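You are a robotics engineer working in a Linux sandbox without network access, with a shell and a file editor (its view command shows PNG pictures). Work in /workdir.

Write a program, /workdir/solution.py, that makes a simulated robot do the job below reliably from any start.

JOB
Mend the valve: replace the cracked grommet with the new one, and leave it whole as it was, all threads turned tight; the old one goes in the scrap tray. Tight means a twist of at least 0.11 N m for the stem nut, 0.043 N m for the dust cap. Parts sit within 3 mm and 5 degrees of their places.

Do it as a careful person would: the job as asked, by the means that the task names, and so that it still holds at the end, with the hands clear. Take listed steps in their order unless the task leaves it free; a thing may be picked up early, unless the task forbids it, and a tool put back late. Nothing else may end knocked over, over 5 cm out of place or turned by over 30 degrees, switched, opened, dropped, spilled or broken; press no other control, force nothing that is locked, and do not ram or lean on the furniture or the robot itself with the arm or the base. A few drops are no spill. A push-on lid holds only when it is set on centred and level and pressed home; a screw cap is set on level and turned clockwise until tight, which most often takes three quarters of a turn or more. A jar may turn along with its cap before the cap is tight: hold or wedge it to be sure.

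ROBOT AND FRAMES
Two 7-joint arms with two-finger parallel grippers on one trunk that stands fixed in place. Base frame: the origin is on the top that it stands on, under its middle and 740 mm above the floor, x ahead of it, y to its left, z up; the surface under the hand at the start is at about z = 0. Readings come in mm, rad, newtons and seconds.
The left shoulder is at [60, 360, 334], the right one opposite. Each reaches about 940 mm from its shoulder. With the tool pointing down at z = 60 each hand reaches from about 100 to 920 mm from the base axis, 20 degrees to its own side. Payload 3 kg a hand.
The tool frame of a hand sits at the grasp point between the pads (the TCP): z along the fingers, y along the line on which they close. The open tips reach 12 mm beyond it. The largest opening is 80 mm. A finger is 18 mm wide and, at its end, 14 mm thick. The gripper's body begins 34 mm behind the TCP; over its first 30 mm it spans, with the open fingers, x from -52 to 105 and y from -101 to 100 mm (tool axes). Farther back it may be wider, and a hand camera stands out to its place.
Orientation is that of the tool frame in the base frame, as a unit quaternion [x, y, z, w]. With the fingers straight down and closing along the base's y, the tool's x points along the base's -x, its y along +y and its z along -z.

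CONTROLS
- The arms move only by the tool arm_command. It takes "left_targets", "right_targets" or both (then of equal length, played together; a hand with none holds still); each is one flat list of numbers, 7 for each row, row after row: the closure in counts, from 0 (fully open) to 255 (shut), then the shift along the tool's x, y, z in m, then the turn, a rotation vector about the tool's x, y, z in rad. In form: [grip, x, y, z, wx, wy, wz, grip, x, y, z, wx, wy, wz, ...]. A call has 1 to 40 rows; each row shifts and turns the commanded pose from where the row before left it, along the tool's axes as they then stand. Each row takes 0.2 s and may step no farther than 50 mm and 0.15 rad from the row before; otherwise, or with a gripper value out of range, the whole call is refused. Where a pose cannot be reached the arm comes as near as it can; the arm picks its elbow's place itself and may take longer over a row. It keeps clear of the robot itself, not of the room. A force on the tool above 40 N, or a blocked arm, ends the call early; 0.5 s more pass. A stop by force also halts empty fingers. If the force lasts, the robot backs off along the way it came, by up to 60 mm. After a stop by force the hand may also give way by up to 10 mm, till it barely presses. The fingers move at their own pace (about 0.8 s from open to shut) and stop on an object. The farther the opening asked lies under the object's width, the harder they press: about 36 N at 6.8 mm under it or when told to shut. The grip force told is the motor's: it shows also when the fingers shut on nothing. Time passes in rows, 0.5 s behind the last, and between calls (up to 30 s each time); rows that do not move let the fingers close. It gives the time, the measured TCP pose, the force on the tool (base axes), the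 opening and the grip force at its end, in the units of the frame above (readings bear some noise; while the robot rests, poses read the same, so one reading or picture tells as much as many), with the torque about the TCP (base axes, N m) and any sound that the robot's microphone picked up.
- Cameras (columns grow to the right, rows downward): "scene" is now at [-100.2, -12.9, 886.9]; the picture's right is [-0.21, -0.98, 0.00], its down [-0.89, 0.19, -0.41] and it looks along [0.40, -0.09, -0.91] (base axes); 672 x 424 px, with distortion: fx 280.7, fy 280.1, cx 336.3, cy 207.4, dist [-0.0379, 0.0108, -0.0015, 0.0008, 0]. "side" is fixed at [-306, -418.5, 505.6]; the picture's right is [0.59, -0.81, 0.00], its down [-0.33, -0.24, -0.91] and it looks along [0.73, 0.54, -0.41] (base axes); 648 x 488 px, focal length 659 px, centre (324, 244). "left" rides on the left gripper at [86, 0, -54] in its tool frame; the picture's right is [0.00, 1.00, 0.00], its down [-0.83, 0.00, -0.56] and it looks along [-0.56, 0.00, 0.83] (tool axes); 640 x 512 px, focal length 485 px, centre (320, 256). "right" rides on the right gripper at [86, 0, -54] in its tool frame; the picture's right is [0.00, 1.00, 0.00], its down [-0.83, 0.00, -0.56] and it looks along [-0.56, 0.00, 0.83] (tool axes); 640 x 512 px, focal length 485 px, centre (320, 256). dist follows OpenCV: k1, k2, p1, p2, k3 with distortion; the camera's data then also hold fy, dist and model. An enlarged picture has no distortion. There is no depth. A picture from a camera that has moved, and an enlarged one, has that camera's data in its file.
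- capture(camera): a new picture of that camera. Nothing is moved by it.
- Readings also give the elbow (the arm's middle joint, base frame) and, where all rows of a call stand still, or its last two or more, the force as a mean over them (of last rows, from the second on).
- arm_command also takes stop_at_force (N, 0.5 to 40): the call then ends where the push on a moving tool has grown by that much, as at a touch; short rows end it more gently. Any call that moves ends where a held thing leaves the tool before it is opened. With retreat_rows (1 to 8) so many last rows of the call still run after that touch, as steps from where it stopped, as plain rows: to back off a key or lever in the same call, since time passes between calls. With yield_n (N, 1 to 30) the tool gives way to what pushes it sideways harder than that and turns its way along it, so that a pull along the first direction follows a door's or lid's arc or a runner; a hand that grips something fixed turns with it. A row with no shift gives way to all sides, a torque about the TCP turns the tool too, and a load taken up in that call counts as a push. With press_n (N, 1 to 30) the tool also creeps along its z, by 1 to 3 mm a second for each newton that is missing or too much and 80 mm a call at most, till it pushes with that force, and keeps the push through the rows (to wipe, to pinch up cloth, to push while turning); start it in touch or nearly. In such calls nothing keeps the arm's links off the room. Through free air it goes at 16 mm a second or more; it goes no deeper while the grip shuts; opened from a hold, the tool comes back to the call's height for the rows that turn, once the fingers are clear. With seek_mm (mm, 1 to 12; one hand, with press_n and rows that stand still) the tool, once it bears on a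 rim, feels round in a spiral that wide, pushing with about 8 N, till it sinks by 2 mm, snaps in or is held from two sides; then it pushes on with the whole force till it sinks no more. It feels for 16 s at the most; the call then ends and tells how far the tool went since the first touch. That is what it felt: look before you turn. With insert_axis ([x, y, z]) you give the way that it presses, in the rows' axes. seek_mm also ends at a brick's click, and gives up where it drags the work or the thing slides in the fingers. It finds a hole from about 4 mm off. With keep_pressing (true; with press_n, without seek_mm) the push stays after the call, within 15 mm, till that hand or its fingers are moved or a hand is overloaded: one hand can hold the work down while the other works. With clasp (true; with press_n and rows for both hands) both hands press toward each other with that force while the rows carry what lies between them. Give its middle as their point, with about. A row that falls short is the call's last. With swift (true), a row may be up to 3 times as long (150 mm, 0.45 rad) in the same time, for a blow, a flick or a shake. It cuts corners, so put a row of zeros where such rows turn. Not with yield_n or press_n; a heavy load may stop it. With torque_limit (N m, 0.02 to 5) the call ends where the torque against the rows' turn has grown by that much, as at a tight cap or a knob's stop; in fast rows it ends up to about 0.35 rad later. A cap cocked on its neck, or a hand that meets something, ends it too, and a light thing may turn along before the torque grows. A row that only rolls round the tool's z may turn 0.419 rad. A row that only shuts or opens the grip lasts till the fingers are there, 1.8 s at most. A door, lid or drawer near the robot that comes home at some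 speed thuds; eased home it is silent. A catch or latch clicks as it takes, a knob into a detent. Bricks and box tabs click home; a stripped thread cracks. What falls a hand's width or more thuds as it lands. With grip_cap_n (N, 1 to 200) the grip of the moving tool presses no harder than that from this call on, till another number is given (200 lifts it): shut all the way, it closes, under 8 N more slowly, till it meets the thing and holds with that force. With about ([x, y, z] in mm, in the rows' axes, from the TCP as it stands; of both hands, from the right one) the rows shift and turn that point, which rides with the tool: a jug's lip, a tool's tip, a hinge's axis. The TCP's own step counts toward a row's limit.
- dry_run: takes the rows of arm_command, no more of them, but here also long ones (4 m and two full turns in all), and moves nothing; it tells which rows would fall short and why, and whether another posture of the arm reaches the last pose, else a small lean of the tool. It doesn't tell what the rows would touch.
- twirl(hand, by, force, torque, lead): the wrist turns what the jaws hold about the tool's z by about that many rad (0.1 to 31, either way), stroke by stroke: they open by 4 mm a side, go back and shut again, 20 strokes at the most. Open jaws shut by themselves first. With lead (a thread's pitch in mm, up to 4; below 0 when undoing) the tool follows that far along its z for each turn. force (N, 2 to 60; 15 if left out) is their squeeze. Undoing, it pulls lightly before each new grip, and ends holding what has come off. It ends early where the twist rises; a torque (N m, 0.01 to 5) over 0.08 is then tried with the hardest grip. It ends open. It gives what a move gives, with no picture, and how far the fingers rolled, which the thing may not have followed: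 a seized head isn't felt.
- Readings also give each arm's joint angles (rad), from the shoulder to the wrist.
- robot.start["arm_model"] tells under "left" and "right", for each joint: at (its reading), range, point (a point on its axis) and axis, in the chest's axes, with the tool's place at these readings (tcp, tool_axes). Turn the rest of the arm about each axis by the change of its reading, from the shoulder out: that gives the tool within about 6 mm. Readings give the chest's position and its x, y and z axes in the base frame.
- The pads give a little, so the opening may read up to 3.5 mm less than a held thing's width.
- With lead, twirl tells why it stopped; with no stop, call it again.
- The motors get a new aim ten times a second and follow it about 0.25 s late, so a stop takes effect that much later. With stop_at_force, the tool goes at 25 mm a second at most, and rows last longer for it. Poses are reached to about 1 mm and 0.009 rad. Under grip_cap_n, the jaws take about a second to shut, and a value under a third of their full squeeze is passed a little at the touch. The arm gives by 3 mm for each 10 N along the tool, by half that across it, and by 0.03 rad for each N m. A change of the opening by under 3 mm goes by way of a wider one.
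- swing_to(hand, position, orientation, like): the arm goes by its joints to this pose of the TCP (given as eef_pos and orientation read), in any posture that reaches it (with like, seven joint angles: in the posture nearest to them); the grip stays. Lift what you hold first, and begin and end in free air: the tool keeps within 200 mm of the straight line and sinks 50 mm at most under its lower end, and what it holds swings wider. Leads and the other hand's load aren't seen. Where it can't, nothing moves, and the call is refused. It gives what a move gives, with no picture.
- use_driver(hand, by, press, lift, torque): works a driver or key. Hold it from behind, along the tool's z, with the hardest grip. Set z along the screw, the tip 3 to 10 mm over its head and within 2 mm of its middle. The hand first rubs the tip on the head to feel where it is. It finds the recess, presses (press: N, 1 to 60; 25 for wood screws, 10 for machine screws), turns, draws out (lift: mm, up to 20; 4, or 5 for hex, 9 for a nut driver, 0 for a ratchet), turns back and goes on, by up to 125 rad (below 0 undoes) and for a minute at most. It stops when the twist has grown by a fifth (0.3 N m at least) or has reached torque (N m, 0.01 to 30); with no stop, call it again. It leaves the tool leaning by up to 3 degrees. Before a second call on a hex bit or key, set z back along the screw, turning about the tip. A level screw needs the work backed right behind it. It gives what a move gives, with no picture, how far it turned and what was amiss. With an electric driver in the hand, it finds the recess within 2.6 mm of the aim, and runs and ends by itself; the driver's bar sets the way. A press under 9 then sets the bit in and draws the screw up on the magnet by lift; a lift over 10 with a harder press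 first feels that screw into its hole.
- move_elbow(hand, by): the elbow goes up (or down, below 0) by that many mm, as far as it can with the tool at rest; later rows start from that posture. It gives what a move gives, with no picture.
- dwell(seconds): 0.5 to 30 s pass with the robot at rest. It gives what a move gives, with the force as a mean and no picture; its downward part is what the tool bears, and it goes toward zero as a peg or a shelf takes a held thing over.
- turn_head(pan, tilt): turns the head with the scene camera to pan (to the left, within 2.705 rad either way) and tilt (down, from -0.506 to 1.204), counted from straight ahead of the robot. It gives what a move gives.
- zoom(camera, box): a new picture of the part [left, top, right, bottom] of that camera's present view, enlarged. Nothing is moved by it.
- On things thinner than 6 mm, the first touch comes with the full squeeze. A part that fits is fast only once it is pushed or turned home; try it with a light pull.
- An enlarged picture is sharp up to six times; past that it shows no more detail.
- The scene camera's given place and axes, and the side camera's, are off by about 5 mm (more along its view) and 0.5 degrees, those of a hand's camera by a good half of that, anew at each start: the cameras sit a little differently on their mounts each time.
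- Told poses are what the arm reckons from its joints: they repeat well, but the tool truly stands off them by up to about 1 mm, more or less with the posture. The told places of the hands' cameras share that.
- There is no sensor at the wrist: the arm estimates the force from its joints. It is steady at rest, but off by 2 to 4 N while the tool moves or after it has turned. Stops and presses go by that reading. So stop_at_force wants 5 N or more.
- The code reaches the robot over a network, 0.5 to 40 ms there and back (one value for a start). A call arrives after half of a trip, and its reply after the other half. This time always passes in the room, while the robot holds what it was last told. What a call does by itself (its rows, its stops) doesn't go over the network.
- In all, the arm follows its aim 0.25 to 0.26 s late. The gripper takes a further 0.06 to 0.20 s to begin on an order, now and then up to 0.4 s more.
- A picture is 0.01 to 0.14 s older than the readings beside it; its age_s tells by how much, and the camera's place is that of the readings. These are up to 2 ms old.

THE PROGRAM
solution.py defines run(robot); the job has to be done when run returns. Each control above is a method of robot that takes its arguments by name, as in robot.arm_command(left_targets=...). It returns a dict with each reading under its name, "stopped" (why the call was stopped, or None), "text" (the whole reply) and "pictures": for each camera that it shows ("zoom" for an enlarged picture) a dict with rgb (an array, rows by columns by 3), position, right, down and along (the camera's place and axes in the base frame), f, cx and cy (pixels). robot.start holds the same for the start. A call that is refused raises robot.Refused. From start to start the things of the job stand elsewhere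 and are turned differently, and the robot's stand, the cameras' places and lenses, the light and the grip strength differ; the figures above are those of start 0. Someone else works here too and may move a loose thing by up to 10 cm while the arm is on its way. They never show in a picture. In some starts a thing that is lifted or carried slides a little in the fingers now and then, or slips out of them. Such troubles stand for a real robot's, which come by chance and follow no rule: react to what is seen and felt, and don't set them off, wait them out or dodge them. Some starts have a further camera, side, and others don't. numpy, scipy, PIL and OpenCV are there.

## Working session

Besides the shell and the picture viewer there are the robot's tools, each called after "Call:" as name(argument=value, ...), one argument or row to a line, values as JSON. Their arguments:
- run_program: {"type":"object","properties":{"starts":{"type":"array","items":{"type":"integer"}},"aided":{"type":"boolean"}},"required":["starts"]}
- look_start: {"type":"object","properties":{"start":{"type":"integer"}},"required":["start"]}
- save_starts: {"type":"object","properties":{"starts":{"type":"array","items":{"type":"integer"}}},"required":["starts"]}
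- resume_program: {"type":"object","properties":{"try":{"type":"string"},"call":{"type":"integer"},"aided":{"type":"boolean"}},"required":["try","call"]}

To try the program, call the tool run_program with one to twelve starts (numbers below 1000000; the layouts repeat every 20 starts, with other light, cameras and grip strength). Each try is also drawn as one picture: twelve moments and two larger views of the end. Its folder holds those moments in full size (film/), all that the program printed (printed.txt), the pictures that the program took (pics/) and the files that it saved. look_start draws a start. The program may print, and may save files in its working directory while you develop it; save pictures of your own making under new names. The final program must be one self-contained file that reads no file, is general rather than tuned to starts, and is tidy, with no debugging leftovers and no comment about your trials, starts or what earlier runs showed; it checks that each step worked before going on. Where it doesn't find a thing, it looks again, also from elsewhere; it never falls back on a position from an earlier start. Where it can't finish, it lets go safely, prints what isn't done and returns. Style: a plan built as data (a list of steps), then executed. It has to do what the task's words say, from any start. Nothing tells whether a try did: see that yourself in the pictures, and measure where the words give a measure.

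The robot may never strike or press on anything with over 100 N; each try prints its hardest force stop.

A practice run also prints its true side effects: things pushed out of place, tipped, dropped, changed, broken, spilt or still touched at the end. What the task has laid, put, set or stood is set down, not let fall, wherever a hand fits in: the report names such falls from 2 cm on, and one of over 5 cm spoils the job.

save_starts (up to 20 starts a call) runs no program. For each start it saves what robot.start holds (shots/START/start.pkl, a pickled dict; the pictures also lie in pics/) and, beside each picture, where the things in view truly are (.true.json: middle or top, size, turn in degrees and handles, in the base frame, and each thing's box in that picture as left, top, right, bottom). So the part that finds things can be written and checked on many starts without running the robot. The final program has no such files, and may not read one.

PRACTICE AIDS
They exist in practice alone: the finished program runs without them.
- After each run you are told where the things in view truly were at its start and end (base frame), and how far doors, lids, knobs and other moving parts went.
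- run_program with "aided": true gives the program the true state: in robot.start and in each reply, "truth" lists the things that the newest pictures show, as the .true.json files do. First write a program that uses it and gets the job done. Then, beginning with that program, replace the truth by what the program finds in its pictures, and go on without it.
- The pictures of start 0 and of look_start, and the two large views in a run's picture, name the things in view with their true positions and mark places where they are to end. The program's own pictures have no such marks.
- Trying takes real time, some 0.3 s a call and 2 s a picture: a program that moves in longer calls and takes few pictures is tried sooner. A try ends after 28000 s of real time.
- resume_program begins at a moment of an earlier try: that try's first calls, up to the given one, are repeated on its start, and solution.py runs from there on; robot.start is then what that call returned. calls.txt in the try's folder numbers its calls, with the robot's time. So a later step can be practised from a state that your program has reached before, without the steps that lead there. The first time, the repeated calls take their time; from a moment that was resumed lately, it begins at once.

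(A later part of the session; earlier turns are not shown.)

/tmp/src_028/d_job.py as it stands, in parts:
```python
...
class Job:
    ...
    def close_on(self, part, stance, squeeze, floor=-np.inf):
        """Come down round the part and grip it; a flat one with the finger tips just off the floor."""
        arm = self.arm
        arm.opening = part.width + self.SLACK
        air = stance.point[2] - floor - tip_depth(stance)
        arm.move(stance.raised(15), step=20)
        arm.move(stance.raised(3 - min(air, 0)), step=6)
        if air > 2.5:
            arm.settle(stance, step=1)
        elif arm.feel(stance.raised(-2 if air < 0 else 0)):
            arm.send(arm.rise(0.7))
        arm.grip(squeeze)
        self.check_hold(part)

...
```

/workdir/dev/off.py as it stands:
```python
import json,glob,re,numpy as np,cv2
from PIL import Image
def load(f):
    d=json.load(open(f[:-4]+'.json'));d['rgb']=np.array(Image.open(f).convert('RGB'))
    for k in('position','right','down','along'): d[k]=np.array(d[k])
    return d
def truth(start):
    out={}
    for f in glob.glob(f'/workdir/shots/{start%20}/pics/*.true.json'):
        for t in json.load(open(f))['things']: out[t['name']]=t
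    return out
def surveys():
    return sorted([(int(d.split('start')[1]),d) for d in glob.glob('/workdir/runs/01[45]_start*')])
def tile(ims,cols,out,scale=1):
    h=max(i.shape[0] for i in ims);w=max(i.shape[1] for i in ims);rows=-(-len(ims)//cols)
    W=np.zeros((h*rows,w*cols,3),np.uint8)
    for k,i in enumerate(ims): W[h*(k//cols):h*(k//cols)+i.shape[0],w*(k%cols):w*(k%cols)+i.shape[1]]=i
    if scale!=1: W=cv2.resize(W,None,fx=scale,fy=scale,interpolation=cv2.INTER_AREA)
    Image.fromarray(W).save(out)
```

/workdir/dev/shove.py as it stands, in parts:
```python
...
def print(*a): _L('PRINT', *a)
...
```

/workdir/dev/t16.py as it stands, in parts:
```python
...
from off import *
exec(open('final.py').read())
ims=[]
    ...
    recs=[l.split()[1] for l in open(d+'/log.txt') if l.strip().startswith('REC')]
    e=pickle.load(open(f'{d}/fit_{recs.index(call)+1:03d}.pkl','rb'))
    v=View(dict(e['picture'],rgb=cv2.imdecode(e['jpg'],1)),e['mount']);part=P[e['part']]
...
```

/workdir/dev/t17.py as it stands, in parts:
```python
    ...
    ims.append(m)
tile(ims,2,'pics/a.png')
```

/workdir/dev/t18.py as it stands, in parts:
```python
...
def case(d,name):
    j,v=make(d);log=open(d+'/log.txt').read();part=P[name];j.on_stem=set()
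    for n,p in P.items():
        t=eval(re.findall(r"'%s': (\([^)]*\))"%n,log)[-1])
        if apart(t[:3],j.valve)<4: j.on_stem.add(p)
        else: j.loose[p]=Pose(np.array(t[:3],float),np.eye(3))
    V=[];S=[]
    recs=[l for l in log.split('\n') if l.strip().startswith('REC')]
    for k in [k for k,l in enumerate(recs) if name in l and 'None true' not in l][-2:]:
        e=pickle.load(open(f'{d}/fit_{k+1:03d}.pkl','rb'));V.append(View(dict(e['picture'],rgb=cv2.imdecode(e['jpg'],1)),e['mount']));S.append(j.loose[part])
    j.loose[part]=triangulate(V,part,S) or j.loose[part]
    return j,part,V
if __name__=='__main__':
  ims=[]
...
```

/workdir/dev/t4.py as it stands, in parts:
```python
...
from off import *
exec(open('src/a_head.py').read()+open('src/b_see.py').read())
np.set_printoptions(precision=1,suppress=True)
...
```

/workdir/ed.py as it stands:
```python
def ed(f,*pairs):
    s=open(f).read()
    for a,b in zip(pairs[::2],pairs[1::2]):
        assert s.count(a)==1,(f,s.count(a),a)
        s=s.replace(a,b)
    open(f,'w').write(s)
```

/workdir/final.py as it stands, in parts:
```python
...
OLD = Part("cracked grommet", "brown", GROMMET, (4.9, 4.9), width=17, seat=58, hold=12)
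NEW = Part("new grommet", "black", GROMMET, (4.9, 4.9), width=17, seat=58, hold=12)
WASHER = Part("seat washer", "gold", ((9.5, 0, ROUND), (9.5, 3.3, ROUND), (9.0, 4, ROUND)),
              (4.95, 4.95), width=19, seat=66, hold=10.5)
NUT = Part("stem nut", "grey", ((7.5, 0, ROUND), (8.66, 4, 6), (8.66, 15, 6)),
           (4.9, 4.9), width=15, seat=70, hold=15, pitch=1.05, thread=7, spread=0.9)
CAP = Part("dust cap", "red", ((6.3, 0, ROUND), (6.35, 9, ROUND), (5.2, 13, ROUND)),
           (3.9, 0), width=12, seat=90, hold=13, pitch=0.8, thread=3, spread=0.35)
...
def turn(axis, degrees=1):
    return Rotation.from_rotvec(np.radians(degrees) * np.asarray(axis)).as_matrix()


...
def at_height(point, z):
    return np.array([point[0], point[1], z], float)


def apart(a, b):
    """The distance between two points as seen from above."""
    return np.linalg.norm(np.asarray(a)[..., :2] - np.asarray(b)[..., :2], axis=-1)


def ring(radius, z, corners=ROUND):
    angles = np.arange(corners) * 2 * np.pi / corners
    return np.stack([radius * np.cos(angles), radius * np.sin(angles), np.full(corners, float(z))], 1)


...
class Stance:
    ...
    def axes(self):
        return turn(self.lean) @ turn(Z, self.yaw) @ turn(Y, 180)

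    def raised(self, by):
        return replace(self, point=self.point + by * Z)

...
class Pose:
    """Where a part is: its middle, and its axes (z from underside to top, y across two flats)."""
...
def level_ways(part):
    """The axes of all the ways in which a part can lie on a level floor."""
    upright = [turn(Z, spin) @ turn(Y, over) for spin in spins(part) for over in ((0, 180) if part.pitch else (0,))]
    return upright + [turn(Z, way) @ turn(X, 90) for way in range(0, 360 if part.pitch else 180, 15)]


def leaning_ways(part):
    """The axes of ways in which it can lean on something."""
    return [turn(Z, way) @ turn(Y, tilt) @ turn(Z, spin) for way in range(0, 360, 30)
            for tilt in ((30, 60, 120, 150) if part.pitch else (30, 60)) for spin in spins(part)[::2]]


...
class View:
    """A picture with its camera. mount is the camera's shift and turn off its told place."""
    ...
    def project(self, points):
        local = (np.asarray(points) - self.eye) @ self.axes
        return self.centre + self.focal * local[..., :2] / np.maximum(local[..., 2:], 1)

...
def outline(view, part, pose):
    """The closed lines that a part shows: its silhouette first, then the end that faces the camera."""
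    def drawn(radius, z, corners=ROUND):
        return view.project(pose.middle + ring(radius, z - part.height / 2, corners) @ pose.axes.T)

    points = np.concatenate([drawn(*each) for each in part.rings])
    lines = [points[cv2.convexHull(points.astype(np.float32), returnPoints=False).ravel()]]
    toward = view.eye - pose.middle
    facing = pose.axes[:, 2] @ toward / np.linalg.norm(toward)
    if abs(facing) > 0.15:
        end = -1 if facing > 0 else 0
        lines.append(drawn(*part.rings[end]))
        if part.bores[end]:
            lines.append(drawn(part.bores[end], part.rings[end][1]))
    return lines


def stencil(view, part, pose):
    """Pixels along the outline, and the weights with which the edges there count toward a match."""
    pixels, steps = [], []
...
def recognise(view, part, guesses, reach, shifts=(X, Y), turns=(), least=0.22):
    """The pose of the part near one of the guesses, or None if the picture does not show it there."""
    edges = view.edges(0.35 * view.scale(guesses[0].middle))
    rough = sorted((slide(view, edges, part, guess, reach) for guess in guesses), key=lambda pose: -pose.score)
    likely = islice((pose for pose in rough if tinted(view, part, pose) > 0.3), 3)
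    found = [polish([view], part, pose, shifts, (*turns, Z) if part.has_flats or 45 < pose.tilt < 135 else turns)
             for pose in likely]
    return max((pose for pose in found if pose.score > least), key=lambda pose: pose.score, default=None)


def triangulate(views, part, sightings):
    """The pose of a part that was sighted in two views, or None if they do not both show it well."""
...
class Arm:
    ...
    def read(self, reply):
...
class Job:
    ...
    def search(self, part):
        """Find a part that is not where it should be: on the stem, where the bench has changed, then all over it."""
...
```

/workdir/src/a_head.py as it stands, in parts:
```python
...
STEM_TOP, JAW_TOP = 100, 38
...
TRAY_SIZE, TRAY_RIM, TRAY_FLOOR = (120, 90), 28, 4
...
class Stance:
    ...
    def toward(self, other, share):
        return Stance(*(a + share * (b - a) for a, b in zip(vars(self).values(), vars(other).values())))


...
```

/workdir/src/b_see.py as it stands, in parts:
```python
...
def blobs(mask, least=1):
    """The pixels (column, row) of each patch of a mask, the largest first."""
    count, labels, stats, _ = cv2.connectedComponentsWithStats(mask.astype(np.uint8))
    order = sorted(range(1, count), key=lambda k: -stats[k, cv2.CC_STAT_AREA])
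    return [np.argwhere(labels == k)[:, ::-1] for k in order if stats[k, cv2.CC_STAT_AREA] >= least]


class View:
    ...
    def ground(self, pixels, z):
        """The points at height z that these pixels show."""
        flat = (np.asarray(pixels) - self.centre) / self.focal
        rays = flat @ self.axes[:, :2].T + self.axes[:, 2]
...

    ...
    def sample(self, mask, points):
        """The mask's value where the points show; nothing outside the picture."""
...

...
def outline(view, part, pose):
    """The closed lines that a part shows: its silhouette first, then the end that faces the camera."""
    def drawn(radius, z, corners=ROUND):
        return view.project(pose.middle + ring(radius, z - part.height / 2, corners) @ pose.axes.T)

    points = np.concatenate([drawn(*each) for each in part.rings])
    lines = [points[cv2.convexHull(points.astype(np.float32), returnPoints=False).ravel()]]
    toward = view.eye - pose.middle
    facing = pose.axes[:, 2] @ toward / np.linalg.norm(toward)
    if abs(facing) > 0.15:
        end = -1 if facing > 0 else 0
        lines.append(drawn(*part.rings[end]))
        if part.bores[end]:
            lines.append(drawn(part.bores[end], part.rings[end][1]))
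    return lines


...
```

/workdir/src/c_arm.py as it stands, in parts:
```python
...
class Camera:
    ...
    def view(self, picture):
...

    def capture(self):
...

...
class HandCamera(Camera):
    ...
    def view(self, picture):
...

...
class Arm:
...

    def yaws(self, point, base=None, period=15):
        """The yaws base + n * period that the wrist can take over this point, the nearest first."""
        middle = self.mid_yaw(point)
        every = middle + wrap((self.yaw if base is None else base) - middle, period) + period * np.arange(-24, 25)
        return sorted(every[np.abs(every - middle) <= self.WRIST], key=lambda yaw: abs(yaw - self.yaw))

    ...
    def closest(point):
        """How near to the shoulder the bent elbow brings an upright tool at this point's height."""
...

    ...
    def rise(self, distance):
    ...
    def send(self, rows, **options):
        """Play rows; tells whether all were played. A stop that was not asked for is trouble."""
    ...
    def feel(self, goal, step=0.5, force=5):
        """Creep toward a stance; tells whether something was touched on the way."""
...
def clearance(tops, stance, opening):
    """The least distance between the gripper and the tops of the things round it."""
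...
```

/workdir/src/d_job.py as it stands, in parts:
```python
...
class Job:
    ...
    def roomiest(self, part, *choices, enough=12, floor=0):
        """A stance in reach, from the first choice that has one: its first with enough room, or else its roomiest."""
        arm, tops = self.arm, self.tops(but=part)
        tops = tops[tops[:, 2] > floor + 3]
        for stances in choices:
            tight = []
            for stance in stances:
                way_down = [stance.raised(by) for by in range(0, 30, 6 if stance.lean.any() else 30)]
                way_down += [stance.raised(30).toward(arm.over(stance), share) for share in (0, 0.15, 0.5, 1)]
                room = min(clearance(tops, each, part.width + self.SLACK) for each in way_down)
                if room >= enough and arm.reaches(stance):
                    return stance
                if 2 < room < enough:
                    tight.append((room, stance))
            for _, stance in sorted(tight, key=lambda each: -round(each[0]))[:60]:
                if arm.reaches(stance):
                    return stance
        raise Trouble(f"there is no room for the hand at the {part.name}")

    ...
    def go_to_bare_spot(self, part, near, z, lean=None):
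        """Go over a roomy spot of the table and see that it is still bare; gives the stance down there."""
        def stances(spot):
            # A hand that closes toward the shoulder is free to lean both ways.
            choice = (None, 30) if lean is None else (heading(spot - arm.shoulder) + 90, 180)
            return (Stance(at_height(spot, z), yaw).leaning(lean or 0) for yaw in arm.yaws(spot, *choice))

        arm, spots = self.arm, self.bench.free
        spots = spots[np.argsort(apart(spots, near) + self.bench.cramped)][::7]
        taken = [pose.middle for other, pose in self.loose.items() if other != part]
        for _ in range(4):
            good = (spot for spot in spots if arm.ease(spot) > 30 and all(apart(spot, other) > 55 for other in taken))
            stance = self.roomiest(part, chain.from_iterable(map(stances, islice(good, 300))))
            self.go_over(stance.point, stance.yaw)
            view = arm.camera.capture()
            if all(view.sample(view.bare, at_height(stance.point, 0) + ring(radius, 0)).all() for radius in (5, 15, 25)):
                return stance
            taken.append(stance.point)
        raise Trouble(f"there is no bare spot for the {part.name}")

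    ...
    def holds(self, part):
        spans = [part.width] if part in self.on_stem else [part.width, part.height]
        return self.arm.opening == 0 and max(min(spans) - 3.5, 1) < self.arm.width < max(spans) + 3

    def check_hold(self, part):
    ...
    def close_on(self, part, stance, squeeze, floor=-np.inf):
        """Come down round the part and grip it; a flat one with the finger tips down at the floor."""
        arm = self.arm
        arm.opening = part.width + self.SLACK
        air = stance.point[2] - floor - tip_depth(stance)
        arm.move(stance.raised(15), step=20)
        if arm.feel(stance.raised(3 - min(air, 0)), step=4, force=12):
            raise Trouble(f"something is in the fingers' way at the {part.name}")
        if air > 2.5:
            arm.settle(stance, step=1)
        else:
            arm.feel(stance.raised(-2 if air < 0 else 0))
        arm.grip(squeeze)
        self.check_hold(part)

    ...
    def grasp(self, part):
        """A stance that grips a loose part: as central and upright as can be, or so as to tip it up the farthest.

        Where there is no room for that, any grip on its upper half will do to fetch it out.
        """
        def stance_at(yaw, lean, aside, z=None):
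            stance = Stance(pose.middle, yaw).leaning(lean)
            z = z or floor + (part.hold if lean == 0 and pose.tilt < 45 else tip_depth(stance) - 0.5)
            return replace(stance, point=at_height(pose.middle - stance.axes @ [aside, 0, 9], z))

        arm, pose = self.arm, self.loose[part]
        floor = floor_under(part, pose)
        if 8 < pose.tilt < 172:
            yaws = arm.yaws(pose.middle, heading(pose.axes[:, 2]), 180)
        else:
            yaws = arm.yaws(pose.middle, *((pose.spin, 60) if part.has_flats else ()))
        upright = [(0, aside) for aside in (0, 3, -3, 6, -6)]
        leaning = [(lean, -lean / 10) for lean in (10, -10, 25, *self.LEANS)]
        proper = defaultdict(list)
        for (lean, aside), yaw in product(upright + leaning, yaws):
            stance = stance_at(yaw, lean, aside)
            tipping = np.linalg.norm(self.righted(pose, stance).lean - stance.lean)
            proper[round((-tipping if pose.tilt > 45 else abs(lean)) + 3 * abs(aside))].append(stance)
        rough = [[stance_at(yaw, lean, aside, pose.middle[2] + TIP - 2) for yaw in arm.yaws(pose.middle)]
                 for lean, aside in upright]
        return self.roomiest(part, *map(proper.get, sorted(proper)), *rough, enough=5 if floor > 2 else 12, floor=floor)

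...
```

```bash
cd /workdir && grep -n -B7 "STOP.*passed its limit" runs/034_start30/log.txt runs/034_start39/log.txt -h | cut -c1-200 | grep -v DRY; grep "REC.*stem nut <" runs/034_start36/log.txt | tail -n +2 | sed 's/  */ /g' | cut -c1-130 | head -40; grep -n "found stem nut <" runs/034_start36/log.txt
```

```text
56-    #105 l t82 n4 [198.9 -49.1  37.7] [-54.3  -0.1  -0.1] w 11.2 ff 29.0 F [ 0  3 -1] T 0.19 q3 0.3 q4 2.57   {'dust cap': (199, -50, 31, 58, 0)}
57-    > see_in_hand dust cap
58-      REC 106 dust cap <[199.07 -49.76  31.17] tilt 0.5 spin -54 s 0.45> true (199, -50, 31, 58, 0)
59-    < see_in_hand <[198.86 -49.45  31.43] tilt 0.5 spin -54 s 0.45>
60-    INHAND dust cap [-0.25 -0.22 -0.23] tilt 0.5 s 0.45 true (array([-0.78, -0.43,  0.2 ]), 0)
61-    > lower dust cap [[200.   -50.    12.83] yaw -54 lean [0. 0. 0.]]
62-      PRINT DROP dust cap
63:      #107 l t84 n9 [200.6 -50.5  25.8] [-54.8  -0.1  -0.1] w 0.0 ff 21.7 F [-2  5 -1] T 0.08 q3 0.3 q4 2.55 STOP stopped in row 5 (left hand): the force on the tool passed its limit at 40 N (the r
--
366-      #309 l t398 n3 [294.6 136.9  40.8] [-144.4   -0.2    0.2] w 28.6 ff 0.1 F [-1  1  0] T 0.04 q3 -0.1 q4 2.91   
367-      > see_loose seat washer 6
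368-        REC 310 seat washer <[293.62 137.22   2.  ] tilt 0.0 spin 3 s 0.61> true (294, 137, 2, -120, 0)
369-      < see_loose <[293.62 137.22   2.  ] tilt 0.0 spin 3 s 0.61>
370-      > close_on seat washer [[293.62 137.22  10.5 ] yaw -144 lean [0. 0. 0.]] 15 -0.00
371-        #311 l t399 n1 [293.5 138.2  25.3] [-144.3    0.2   -0.2] w 28.6 ff 0.2 F [-1  1 -1] T -0.01 q3 0.0 q4 2.89   
372-        #312 l t400 n3 [293.4 136.2  14.8] [-144.7   -0.     0.1] w 28.6 ff 0.0 F [1 0 2] T 0.0 q3 0.1 q4 2.88   
373:        #313 l t402 n13 [293.8 137.7  12.4] [-144.6   -0.     0.1] w 28.6 ff 0.1 F [0 0 0] T -0.07 q3 0.1 q4 2.88 STOP stopped in row 9 (left hand): the force on the tool passed its limit at 40 N 
--
993-      > see_loose seat washer 6
994-        REC 711 seat washer <[195.74 -54.85   2.  ] tilt 0.0 spin 1 s 0.62> true (196, -55, 2, -29, 0)
995-      < see_loose <[195.74 -54.85   2.  ] tilt 0.0 spin 1 s 0.62>
996-      > close_on seat washer [[195.74 -54.85  10.5 ] yaw 144 lean [0. 0. 0.]] 15 0.00
997-        #712 r t966 n1 [195.5 -54.8  25.7] [144.1  -0.2   0.1] w 29.0 ff 0.2 F [ 0 -1  1] T -0.11 q3 0.0 q4 2.87   
998-        #713 r t967 n3 [195.8 -54.8  15.2] [144.6   0.2  -0.2] w 29.0 ff 0.0 F [ 1  1 -1] T -0.04 q3 0.0 q4 2.86   
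999-        #714 r t969 n14 [195.4 -54.9  12.4] [144.6   0.2  -0.2] w 29.0 ff 0.0 F [0 0 0] T -0.09 q3 0.0 q4 2.85 STOP stopped in row 7 (right hand): the force on the tool changed by as much as was a
1000:        #715 r t970 n1 [195.5 -55.8  12.4] [144.1   0.2  -0.2] w 21.1 ff 0.1 F [-1  0  0] T -0.06 q3 0.0 q4 2.86 STOP stopped in row 1 (right hand): the force on the tool passed its limit at 40 N
 REC 299 stem nut <[325.39 106.65 34.32] tilt 32.4 spin -63 s 0.27> true (257, -88, 8, 81, 90)
 REC 355 stem nut <[314.57 5.16 18. ] tilt 121.7 spin -179 s 0.35> true (257, -88, 8, 81, 90)
 REC 371 stem nut <[315.79 10.98 18. ] tilt 91.0 spin -137 s 0.36> true (257, -88, 8, 81, 90)
 REC 393 stem nut <[261.3 -85.79 6. ] tilt 90.0 spin 73 s 0.32> true (257, -88, 8, 81, 90)
 REC 401 stem nut <[260.69 -80.52 6. ] tilt 87.8 spin 78 s 0.39> true (257, -88, 8, 81, 90)
 REC 405 stem nut <[ 189.3 -150.5 6. ] tilt 170.3 spin 7 s 0.35> true (257, -88, 8, 81, 90)
 REC 413 stem nut <[ 181.11 -138.39 6. ] tilt 16.3 spin -10 s 0.32> true (257, -88, 8, 81, 90)
 REC 418 stem nut <[ 232.32 -223.74 44. ] tilt 128.6 spin 8 s 0.39> true (257, -88, 8, 81, 90)
 REC 421 stem nut <[ 221.98 -217.26 44. ] tilt 95.2 spin -158 s 0.35> true (257, -88, 8, 81, 90)
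 REC 476 stem nut <[235.45 25.64 100. ] tilt 42.1 spin -210 s 0.33> true (257, -88, 8, 81, 90)
 REC 493 stem nut <[208.84 8.73 100. ] tilt 90.7 spin -197 s 0.37> true (257, -88, 8, 81, 90)
 REC 559 stem nut <[249.38 31.67 43. ] tilt 62.0 spin -177 s 0.37> true (257, -88, 8, 81, 90)
 REC 612 stem nut <[240.74 -18.71 43. ] tilt 56.4 spin -81 s 0.28> true (257, -88, 8, 81, 90)
 REC 647 stem nut <[267.7 -55. 43. ] tilt 96.4 spin -167 s 0.32> true (257, -88, 8, 81, 90)
 REC 715 stem nut <[327.77 12.5 6. ] tilt 89.2 spin -150 s 0.28> true (257, -88, 8, 81, 90)
 REC 731 stem nut <[308.53 -3.34 6. ] tilt 69.1 spin 87 s 0.38> true (257, -88, 8, 81, 90)
 REC 757 stem nut <[281.92 132.34 6. ] tilt 65.6 spin -182 s 0.27> true (257, -88, 8, 81, 90)
 REC 793 stem nut <[217.83 52.34 6. ] tilt 82.0 spin 0 s 0.36> true (257, -88, 8, 81, 90)
 REC 828 stem nut <[235.11 34.59 6. ] tilt 113.1 spin -25 s 0.27> true (257, -88, 8, 81, 90)
 REC 861 stem nut <[499.34 186.46 6. ] tilt 70.8 spin -110 s 0.31> true (257, -88, 8, 81, 90)
 REC 877 stem nut <[472.29 84. 6. ] tilt 114.4 spin 31 s 0.31> true (257, -88, 8, 81, 90)
 REC 929 stem nut <[306.88 -2.68 6. ] tilt 59.0 spin -265 s 0.41> true (257, -88, 8, 81, 90)
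 REC 937 stem nut <[315.63 3.63 6. ] tilt 90.8 spin -174 s 0.39> true (257, -88, 8, 81, 90)
 REC 941 stem nut <[282.07 273.79 6. ] tilt 69.9 spin -186 s 0.27> true (257, -88, 8, 81, 90)
 REC 948 stem nut <[296.46 257.93 6. ] tilt 92.1 spin -72 s 0.32> true (257, -88, 8, 81, 90)
 REC 955 stem nut <[258.63 -84.79 6. ] tilt 93.8 spin -78 s 0.29> true (257, -88, 8, 81, 90)
 REC 962 stem nut <[260.29 -80.34 6. ] tilt 86.7 spin -265 s 0.37> true (257, -88, 8, 81, 90)
 REC 976 stem nut <[161.62 48.95 6. ] tilt 93.3 spin -123 s 0.34> true (257, -88, 8, 81, 90)
 REC 988 stem nut <[478.61 192.96 6. ] tilt 124.0 spin -29 s 0.31> true (257, -88, 8, 81, 90)
 REC 991 stem nut <[480.6 174.79 6. ] tilt 91.1 spin -84 s 0.32> true (257, -88, 8, 81, 90)
 REC 994 stem nut <[450.33 -74.39 6. ] tilt 89.6 spin -103 s 0.36> true (257, -88, 8, 81, 90)
 REC 999 stem nut <[475.93 -95.84 6. ] tilt 62.8 spin -145 s 0.35> true (257, -88, 8, 81, 90)
 REC 1013 stem nut <[271.75 298.21 6. ] tilt 68.4 spin -92 s 0.40> true (257, -88, 8, 81, 90)
 REC 1030 stem nut <[ 310.57 -199.51 6. ] tilt 120.0 spin -175 s 0.32> true (257, -88, 8, 81, 90)
 REC 1048 stem nut <[266.61 299.86 6. ] tilt 61.3 spin -88 s 0.38> true (257, -88, 8, 81, 90)
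 REC 1052 stem nut <[238.31 290.91 6. ] tilt 63.5 spin -82 s 0.34> true (257, -88, 8, 81, 90)
 REC 1059 stem nut <[ 218.64 -115.33 6. ] tilt 61.0 spin -127 s 0.29> true (257, -88, 8, 81, 90)
 REC 1067 stem nut <[ 196.04 -143.14 6. ] tilt 172.6 spin 17 s 0.29> true (257, -88, 8, 81, 90)
 REC 1143 stem nut <[ 35.08 111.66 6. ] tilt 83.7 spin -250 s 0.28> true (257, -88, 8, 81, 90)
 REC 1150 stem nut <[57.61 86.85 6. ] tilt 95.0 spin -219 s 0.33> true (257, -88, 8, 81, 90)
8216:  PRINT found stem nut <[256.68 -88.33   7.5 ] tilt 90.0 spin 81 s 0.41> true (257, -88, 8, 81, 90) valve [250.   0.]
```

```bash
cd /workdir && sed -n '8216,8260p' runs/034_start36/log.txt | grep -v "DRY" | cut -c1-210 | head -24; cat > dev/t19.py <<'E'
import sys,pickle,time;sys.path.insert(0,'dev')
from off import *
exec(open('final.py').read())
np.set_printoptions(precision=1,suppress=True)
ims=[]
P={p.name:p for p in (OLD,NEW,WASHER,NUT,CAP)}
for a in sys.argv[1:]:
    d,*calls=a.split(',')
    recs=[l.split()[1] for l in open(d+'/log.txt') if l.strip().startswith('REC')];V=[];S=[]
    for call in calls:
        e=pickle.load(open(f'{d}/fit_{recs.index(call)+1:03d}.pkl','rb'))
        v=View(dict(e['picture'],rgb=cv2.imdecode(e['jpg'],1)),e['mount']);part=P[e['part']];V.append(v)
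        S.append(recognise(v,part,[Pose(at_height(e['truth'],6),ax) for ax in level_ways(part)+leaning_ways(part)],28,turns=(X,Y),least=.2))
    p=triangulate(V,part,S);print(a,[(s.middle,round(s.score,2)) for s in S],p and (p.middle,p.tilt,p.score))
    for v,s in zip(V,S):
        m=v.rgb.copy();c=tuple(float(x) for x in v.project(s.middle));ims.append(cv2.getRectSubPix(m,(200,200),c))
        for q in outline(v,part,p or s): cv2.polylines(m,[np.int32(q*16)],True,(0,255,0),1,cv2.LINE_AA,4)
        ims.append(cv2.getRectSubPix(m,(200,200),c))
tile(ims,4,'pics/a.png',1.6)
E
python3 dev/t19.py runs/034_start36,393,401 runs/034_start36,955,962
```

```text
  PRINT found stem nut <[256.68 -88.33   7.5 ] tilt 90.0 spin 81 s 0.41> true (257, -88, 8, 81, 90) valve [250.   0.]
> take stem nut
  > pick_up stem nut
    > seize stem nut
      > grasp stem nut
      < grasp [[256.68 -88.33  17.5 ] yaw -241 lean [0. 0. 0.]]
      #7071 l t4540 n2 [256.9 -87.5 127.8] [119.1   0.1  -0.2] w 25.1 ff 0.0 F [-2 -2  0] T -0.08 q3 0.3 q4 2.44   
      > see_loose stem nut 30
        REC 7072 stem nut <[256.77 -88.46   7.5 ] tilt 90.0 spin 81 s 0.42> true (257, -88, 8, 81, 90)
      < see_loose <[256.77 -88.46   7.5 ] tilt 90.0 spin 81 s 0.42>
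      > grasp stem nut
      < grasp [[256.77 -88.46  17.5 ] yaw -241 lean [0. 0. 0.]]
      #7074 l t4542 n3 [256.8 -89.4  47. ] [119.2  -0.1   0.2] w 25.1 ff 0.1 F [-2  1  0] T -0.1 q3 0.2 q4 2.40   
      > see_loose stem nut 6
        REC 7075 stem nut <[257.03 -88.43   7.5 ] tilt 90.0 spin 81 s 0.48> true (257, -88, 8, 81, 90)
      < see_loose <[257.03 -88.43   7.5 ] tilt 90.0 spin 81 s 0.48>
      > close_on stem nut [[257.03 -88.43  17.5 ] yaw -241 lean [0. 0. 0.]] 15 -0.00
        #7076 l t4543 n1 [256.7 -88.3  33. ] [119.2   0.    0.3] w 25.1 ff 0.1 F [ 0 -2  2] T -0.1 q3 0.2 q4 2.39   
        #7077 l t4545 n4 [256.7 -88.1  20.3] [119.2   0.1  -0.2] w 25.1 ff 0.0 F [-2  0  1] T 0.03 q3 0.2 q4 2.38   
        #7078 l t4546 n3 [257.4 -88.7  17.1] [119.2   0.1  -0.2] w 25.1 ff 0.0 F [ 0  0 -2] T 0.07 q3 0.2 q4 2.38   
        #7079 l t4547 n1 [257.2 -88.8  18.1] [119.2   0.1  -0.2] w 20.3 ff 14.5 F [ 0  0 -1] T 0.04 q3 0.2 q4 2.38   
        !! the stem nut is not between the fingers
      !! the stem nut is not between the fingers
    !! the stem nut is not between the fingers
runs/034_start36,393,401 [(array([261.2, -85.8,   6. ]), np.float64(0.32)), (array([260.7, -80.5,   6. ]), np.float64(0.38))] None
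runs/034_start36,955,962 [(array([258.5, -84.7,   6. ]), np.float64(0.27)), (array([260.3, -80.4,   6. ]), np.float64(0.36))] None
```

View /workdir/pics/a.png

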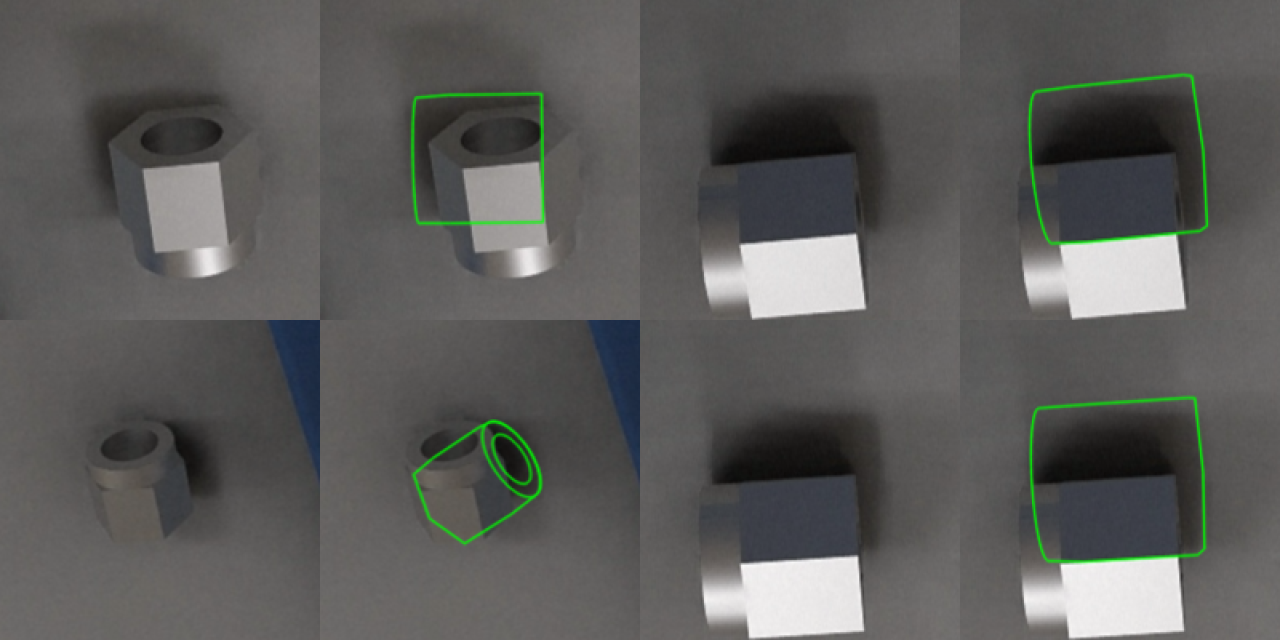

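```bash
cd /workdir && nproc; cat > dev/t20.py <<'E'
import sys,pickle,time;sys.path.insert(0,'dev')
from off import *
from multiprocessing import Pool
cv2.setNumThreads(1)
src=open('final.py').read()
facets='''            lines.append(drawn(part.bores[end], part.rings[end][1]))
    if part.has_flats and 20 < pose.tilt < 160:
        low, high = (drawn(*each) for each in part.rings[-2:])
        shown = ring(1, 0, 6) @ turn(Z, 30) @ pose.axes.T @ toward > 0.2 * np.linalg.norm(toward)
        lines += [np.array([low[k - 1], low[k], high[k], high[k - 1]]) for k in np.flatnonzero(shown)]
'''
F=lambda s:s.replace('            lines.append(drawn(part.bores[end], part.rings[end][1]))\n',facets)
S=lambda s:s.replace('range(0, 360 if part.pitch else 180, 15)','range(0, 360 if part.pitch else 180, 6)')
K=lambda s:s.replace('> 0.3), 3)','> 0.3), 6)')
G=[]
for s in (src,F(src),S(src),F(S(src)),K(F(S(src)))):
    g={'__name__':'__main__'};exec(s,g);G.append(g)
cases=[]
for d in glob.glob('runs/03[034]_start*'):
    recs=[l for l in open(d+'/log.txt') if l.strip().startswith('REC')];n=0
    for k,l in enumerate(recs):
        m=re.search(r'stem nut.*true (\(.*\))',l)
        if not m: continue
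        t=eval(m[1])
        if t[4]!=90 or t[2]!=8: continue
        e=pickle.load(open(f'{d}/fit_{k+1:03d}.pkl','rb'))
        v=G[0]['View'](dict(e['picture'],rgb=np.zeros((512,640,3))),e['mount'])
        if np.abs(v.project(np.array(t[:3]))-v.size/2).max()<120 and e['point'][2]>100 and n<8: cases.append(e);n+=1
def one(e):
    out=[]
    for g in G:
        v=g['View'](dict(e['picture'],rgb=cv2.imdecode(e['jpg'],1)),e['mount']);part=g['NUT']
        p=g['recognise'](v,part,[g['Pose'](g['at_height'](e['truth'],6),ax) for ax in g['level_ways'](part)+g['leaning_ways'](part)],28,turns=(g['X'],g['Y']),least=.1)
        out.append((g['apart'](p.middle,e['truth'][:3])<2.5 and abs(p.tilt-90)<12,p.score))
    return out
R=np.array(Pool(4).map(one,cases));print(len(R),R[...,0].sum(0),[np.percentile(R[R[:,k,0]>0,k,1],[0,10,50]).round(2) for k in range(len(G))])
E
time python3 dev/t20.py
```

```text
2
74 [49. 70. 63. 72. 72.] [array([0.28, 0.38, 0.45]), array([0.3 , 0.38, 0.45]), array([0.34, 0.39, 0.46]), array([0.3 , 0.4 , 0.45]), array([0.3 , 0.4 , 0.45])]
real	7m7.489s
user	13m53.669s
sys	0m2.302s
```

```bash
cd /workdir && python3 - <<'E'
from ed import ed
ed('src/b_see.py','''            lines.append(drawn(part.bores[end], part.rings[end][1]))
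''','''            lines.append(drawn(part.bores[end], part.rings[end][1]))
    if part.has_flats and 20 < pose.tilt < 160:
        low, high = (drawn(*each) for each in part.rings[-2:])
        shown = ring(1, 0, 6) @ turn(Z, 30) @ pose.axes.T @ toward > 0.2
        lines += [np.array([low[k - 1], low[k], high[k], high[k - 1]]) for k in np.flatnonzero(shown)]
''','''    toward = view.eye - pose.middle
    facing = pose.axes[:, 2] @ toward / np.linalg.norm(toward)
''','''    toward = (view.eye - pose.middle) / np.linalg.norm(view.eye - pose.middle)
    facing = pose.axes[:, 2] @ toward
''','its silhouette first, then the end that faces the camera.','its silhouette first, then the near end and, if it is tipped, its flats.',
'range(0, 360 if part.pitch else 180, 15)','range(0, 360 if part.pitch else 180, 10)')
ed('src/c_arm.py','def yaws(self, point, base=None, period=15):','def yaws(self, point, base=None, period=15, span=WRIST):','<= self.WRIST]','<= span]')
ed('src/d_job.py','for yaw in arm.yaws(pose.middle)]','for yaw in arm.yaws(pose.middle, span=165)]',
'''        spans = [part.width] if part in self.on_stem else [part.width, part.height]
        return self.arm.opening == 0 and max(min(spans) - 3.5, 1) < self.arm.width < max(spans) + 3
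''','''        """Whether the shut jaws stand as wide as the part; a loose one may be gripped any way round."""
        spans = [part.width] if part in self.on_stem else [part.width, part.height, np.hypot(part.width, part.height)]
        return self.arm.opening == 0 and max(min(spans) - 3.5, 1) < self.arm.width < max(spans) + 3
''','apart(spot, other) > 55','apart(spot, other) > 70',
'''        else:
            arm.feel(stance.raised(-2 if air < 0 else 0))
''','''        elif arm.feel(stance.raised(-2 if air < 0 else 0)):
            arm.send(arm.rise(0.4))
''')
E
./build.sh; awk 'length>120{print FILENAME":"FNR": "length}' src/*.py | wc -l;  awk 'length>120{print FILENAME":"FNR": "$0}' src/*.py
```

```text
1358 final.py
8
src/b_see.py:207:     patches = (view.ground(patch, 7) for patch in blobs(~view.bare, 400) if np.all((patch > 0) & (patch < view.size - 1)))
src/c_arm.py:98:         if any(apart(each.point - self.HAND * each.axes[:, 2], self.shoulder) < self.closest(each.point) - 3 for each in stances):
src/c_arm.py:259:              ((-25, 0), (25, 103), -34), ((-54, 0), (112, 20), -43), ((-48, 0), (48, 103), -95), ((-80, 0), (80, 80), -130)]
src/d_job.py:27:         stem = [ring(5, STEM_TOP, 8)] + [ring(part.width / 2 + 1, part.seat + part.height, 8) for part in self.on_stem - {but}]
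src/d_job.py:68:                 if all(clearance(self.bench.tall, start.toward(goal, share), 30) > 10 for share in np.linspace(0, 1, 20)):
src/d_job.py:101:             if all(view.sample(view.bare, at_height(stance.point, 0) + ring(radius, 0)).all() for radius in (5, 15, 25)):
src/d_job.py:448:         inside = np.abs((self.loose[part].middle - self.tray.middle) @ self.tray.axes)[:2] if part in self.loose else np.inf
src/d_job.py:494:         spots = [self.tray.middle + self.tray.axes @ [u, v, part.hold + 1] for u in (0, -15, 15, -30, 30) for v in (0, -18, 18)]Traceback (most recent call last):
  File "<stdin>", line 2, in <module>
  File "/workdir/ed.py", line 4, in ed
    assert s.count(a)==1,(f,s.count(a),a)
           ^^^^^^^^^^^^^
AssertionError: ('src/b_see.py', 0, 'range(0, 360 if part.pitch else 180, 15)')
```

```bash
cd /workdir && python3 - <<'E'
from ed import ed
ed('src/b_see.py','''            lines.append(drawn(part.bores[end], part.rings[end][1]))
''','''            lines.append(drawn(part.bores[end], part.rings[end][1]))
    if part.has_flats and 20 < pose.tilt < 160:
        low, high = (drawn(*each) for each in part.rings[-2:])
        shown = ring(1, 0, 6) @ turn(Z, 30) @ pose.axes.T @ toward > 0.2
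        lines += [np.array([low[k - 1], low[k], high[k], high[k - 1]]) for k in np.flatnonzero(shown)]
''','''    toward = view.eye - pose.middle
    facing = pose.axes[:, 2] @ toward / np.linalg.norm(toward)
''','''    toward = (view.eye - pose.middle) / np.linalg.norm(view.eye - pose.middle)
    facing = pose.axes[:, 2] @ toward
''','its silhouette first, then the end that faces the camera.','its silhouette first, then the near end and, if it is tipped, its flats.',
'''    patches = (view.ground(patch, 7) for patch in blobs(~view.bare, 400) if np.all((patch > 0) & (patch < view.size - 1)))
    small = (patch.mean(0) for patch in patches if''','''    whole = (patch for patch in blobs(~view.bare, 400) if np.all((patch > 0) & (patch < view.size - 1)))
    patches = (view.ground(patch, 7) for patch in whole)
    small = (patch.mean(0) for patch in patches if''')
ed('src/a_head.py','range(0, 360 if part.pitch else 180, 15)','range(0, 360 if part.pitch else 180, 10)')
ed('src/c_arm.py','def yaws(self, point, base=None, period=15):','def yaws(self, point, base=None, period=15, span=WRIST):','<= self.WRIST]','<= span]',
'''        if any(apart(each.point - self.HAND * each.axes[:, 2], self.shoulder) < self.closest(each.point) - 3 for each in stances):
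            return False
''','''        for stance in stances:
            wrist = stance.point - self.HAND * stance.axes[:, 2]
            if apart(wrist, self.shoulder) < self.closest(stance.point) - 3:
                return False
''','''((-25, 0), (25, 103), -34), ((-54, 0), (112, 20), -43), ((-48''','''((-25, 0), (25, 103), -34), ((-54, 0), (112, 20), -43),
             ((-48''')
ed('src/d_job.py','for yaw in arm.yaws(pose.middle)]','for yaw in arm.yaws(pose.middle, span=165)]',
'''        spans = [part.width] if part in self.on_stem else [part.width, part.height]
        return self.arm.opening == 0 and max(min(spans) - 3.5, 1) < self.arm.width < max(spans) + 3
''','''        """Whether the shut jaws stand as wide as the part; a loose one may be gripped any way round."""
        spans = [part.width] if part in self.on_stem else [part.width, part.height, np.hypot(part.width, part.height)]
        return self.arm.opening == 0 and max(min(spans) - 3.5, 1) < self.arm.width < max(spans) + 3
''','apart(spot, other) > 55','apart(spot, other) > 70',
'''        else:
            arm.feel(stance.raised(-2 if air < 0 else 0))
''','''        elif arm.feel(stance.raised(-2 if air < 0 else 0)):
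            arm.send(arm.rise(0.4))
''',
'''        stem = [ring(5, STEM_TOP, 8)] + [ring(part.width / 2 + 1, part.seat + part.height, 8) for part in self.on_stem - {but}]
''','''        stem = [ring(part.width / 2 + 1, part.seat + part.height, 8) for part in self.on_stem - {but}]
        stem.append(ring(5, STEM_TOP, 8))
''','''                if all(clearance(self.bench.tall, start.toward(goal, share), 30) > 10 for share in np.linspace(0, 1, 20)):
''','''                way = (start.toward(goal, share) for share in np.linspace(0, 1, 20))
                if all(clearance(self.bench.tall, stance, 30) > 10 for stance in way):
''','''            view = arm.camera.capture()
            if all(view.sample(view.bare, at_height(stance.point, 0) + ring(radius, 0)).all() for radius in (5, 15, 25)):
''','''            view, foot = arm.camera.capture(), at_height(stance.point, 0)
            if all(view.sample(view.bare, foot + ring(radius, 0)).all() for radius in (5, 15, 25)):
''','''        inside = np.abs((self.loose[part].middle - self.tray.middle) @ self.tray.axes)[:2] if part in self.loose else np.inf
        return np.all(inside < np.array(TRAY_SIZE) / 2 - 6)
''','''        if part not in self.loose:
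            return False
        off_middle = (self.loose[part].middle - self.tray.middle) @ self.tray.axes
        return np.all(np.abs(off_middle[:2]) < np.array(TRAY_SIZE) / 2 - 6)
''','''        spots = [self.tray.middle + self.tray.axes @ [u, v, part.hold + 1] for u in (0, -15, 15, -30, 30) for v in (0, -18, 18)]
''','''        spots = [self.tray.middle + self.tray.axes @ [u, v, part.hold + 1]
                 for u in (0, -15, 15, -30, 30) for v in (0, -18, 18)]
''')
E
./build.sh; awk 'length>120{print FILENAME":"FNR": "$0}' src/*.py
```

```text
1372 final.py
```

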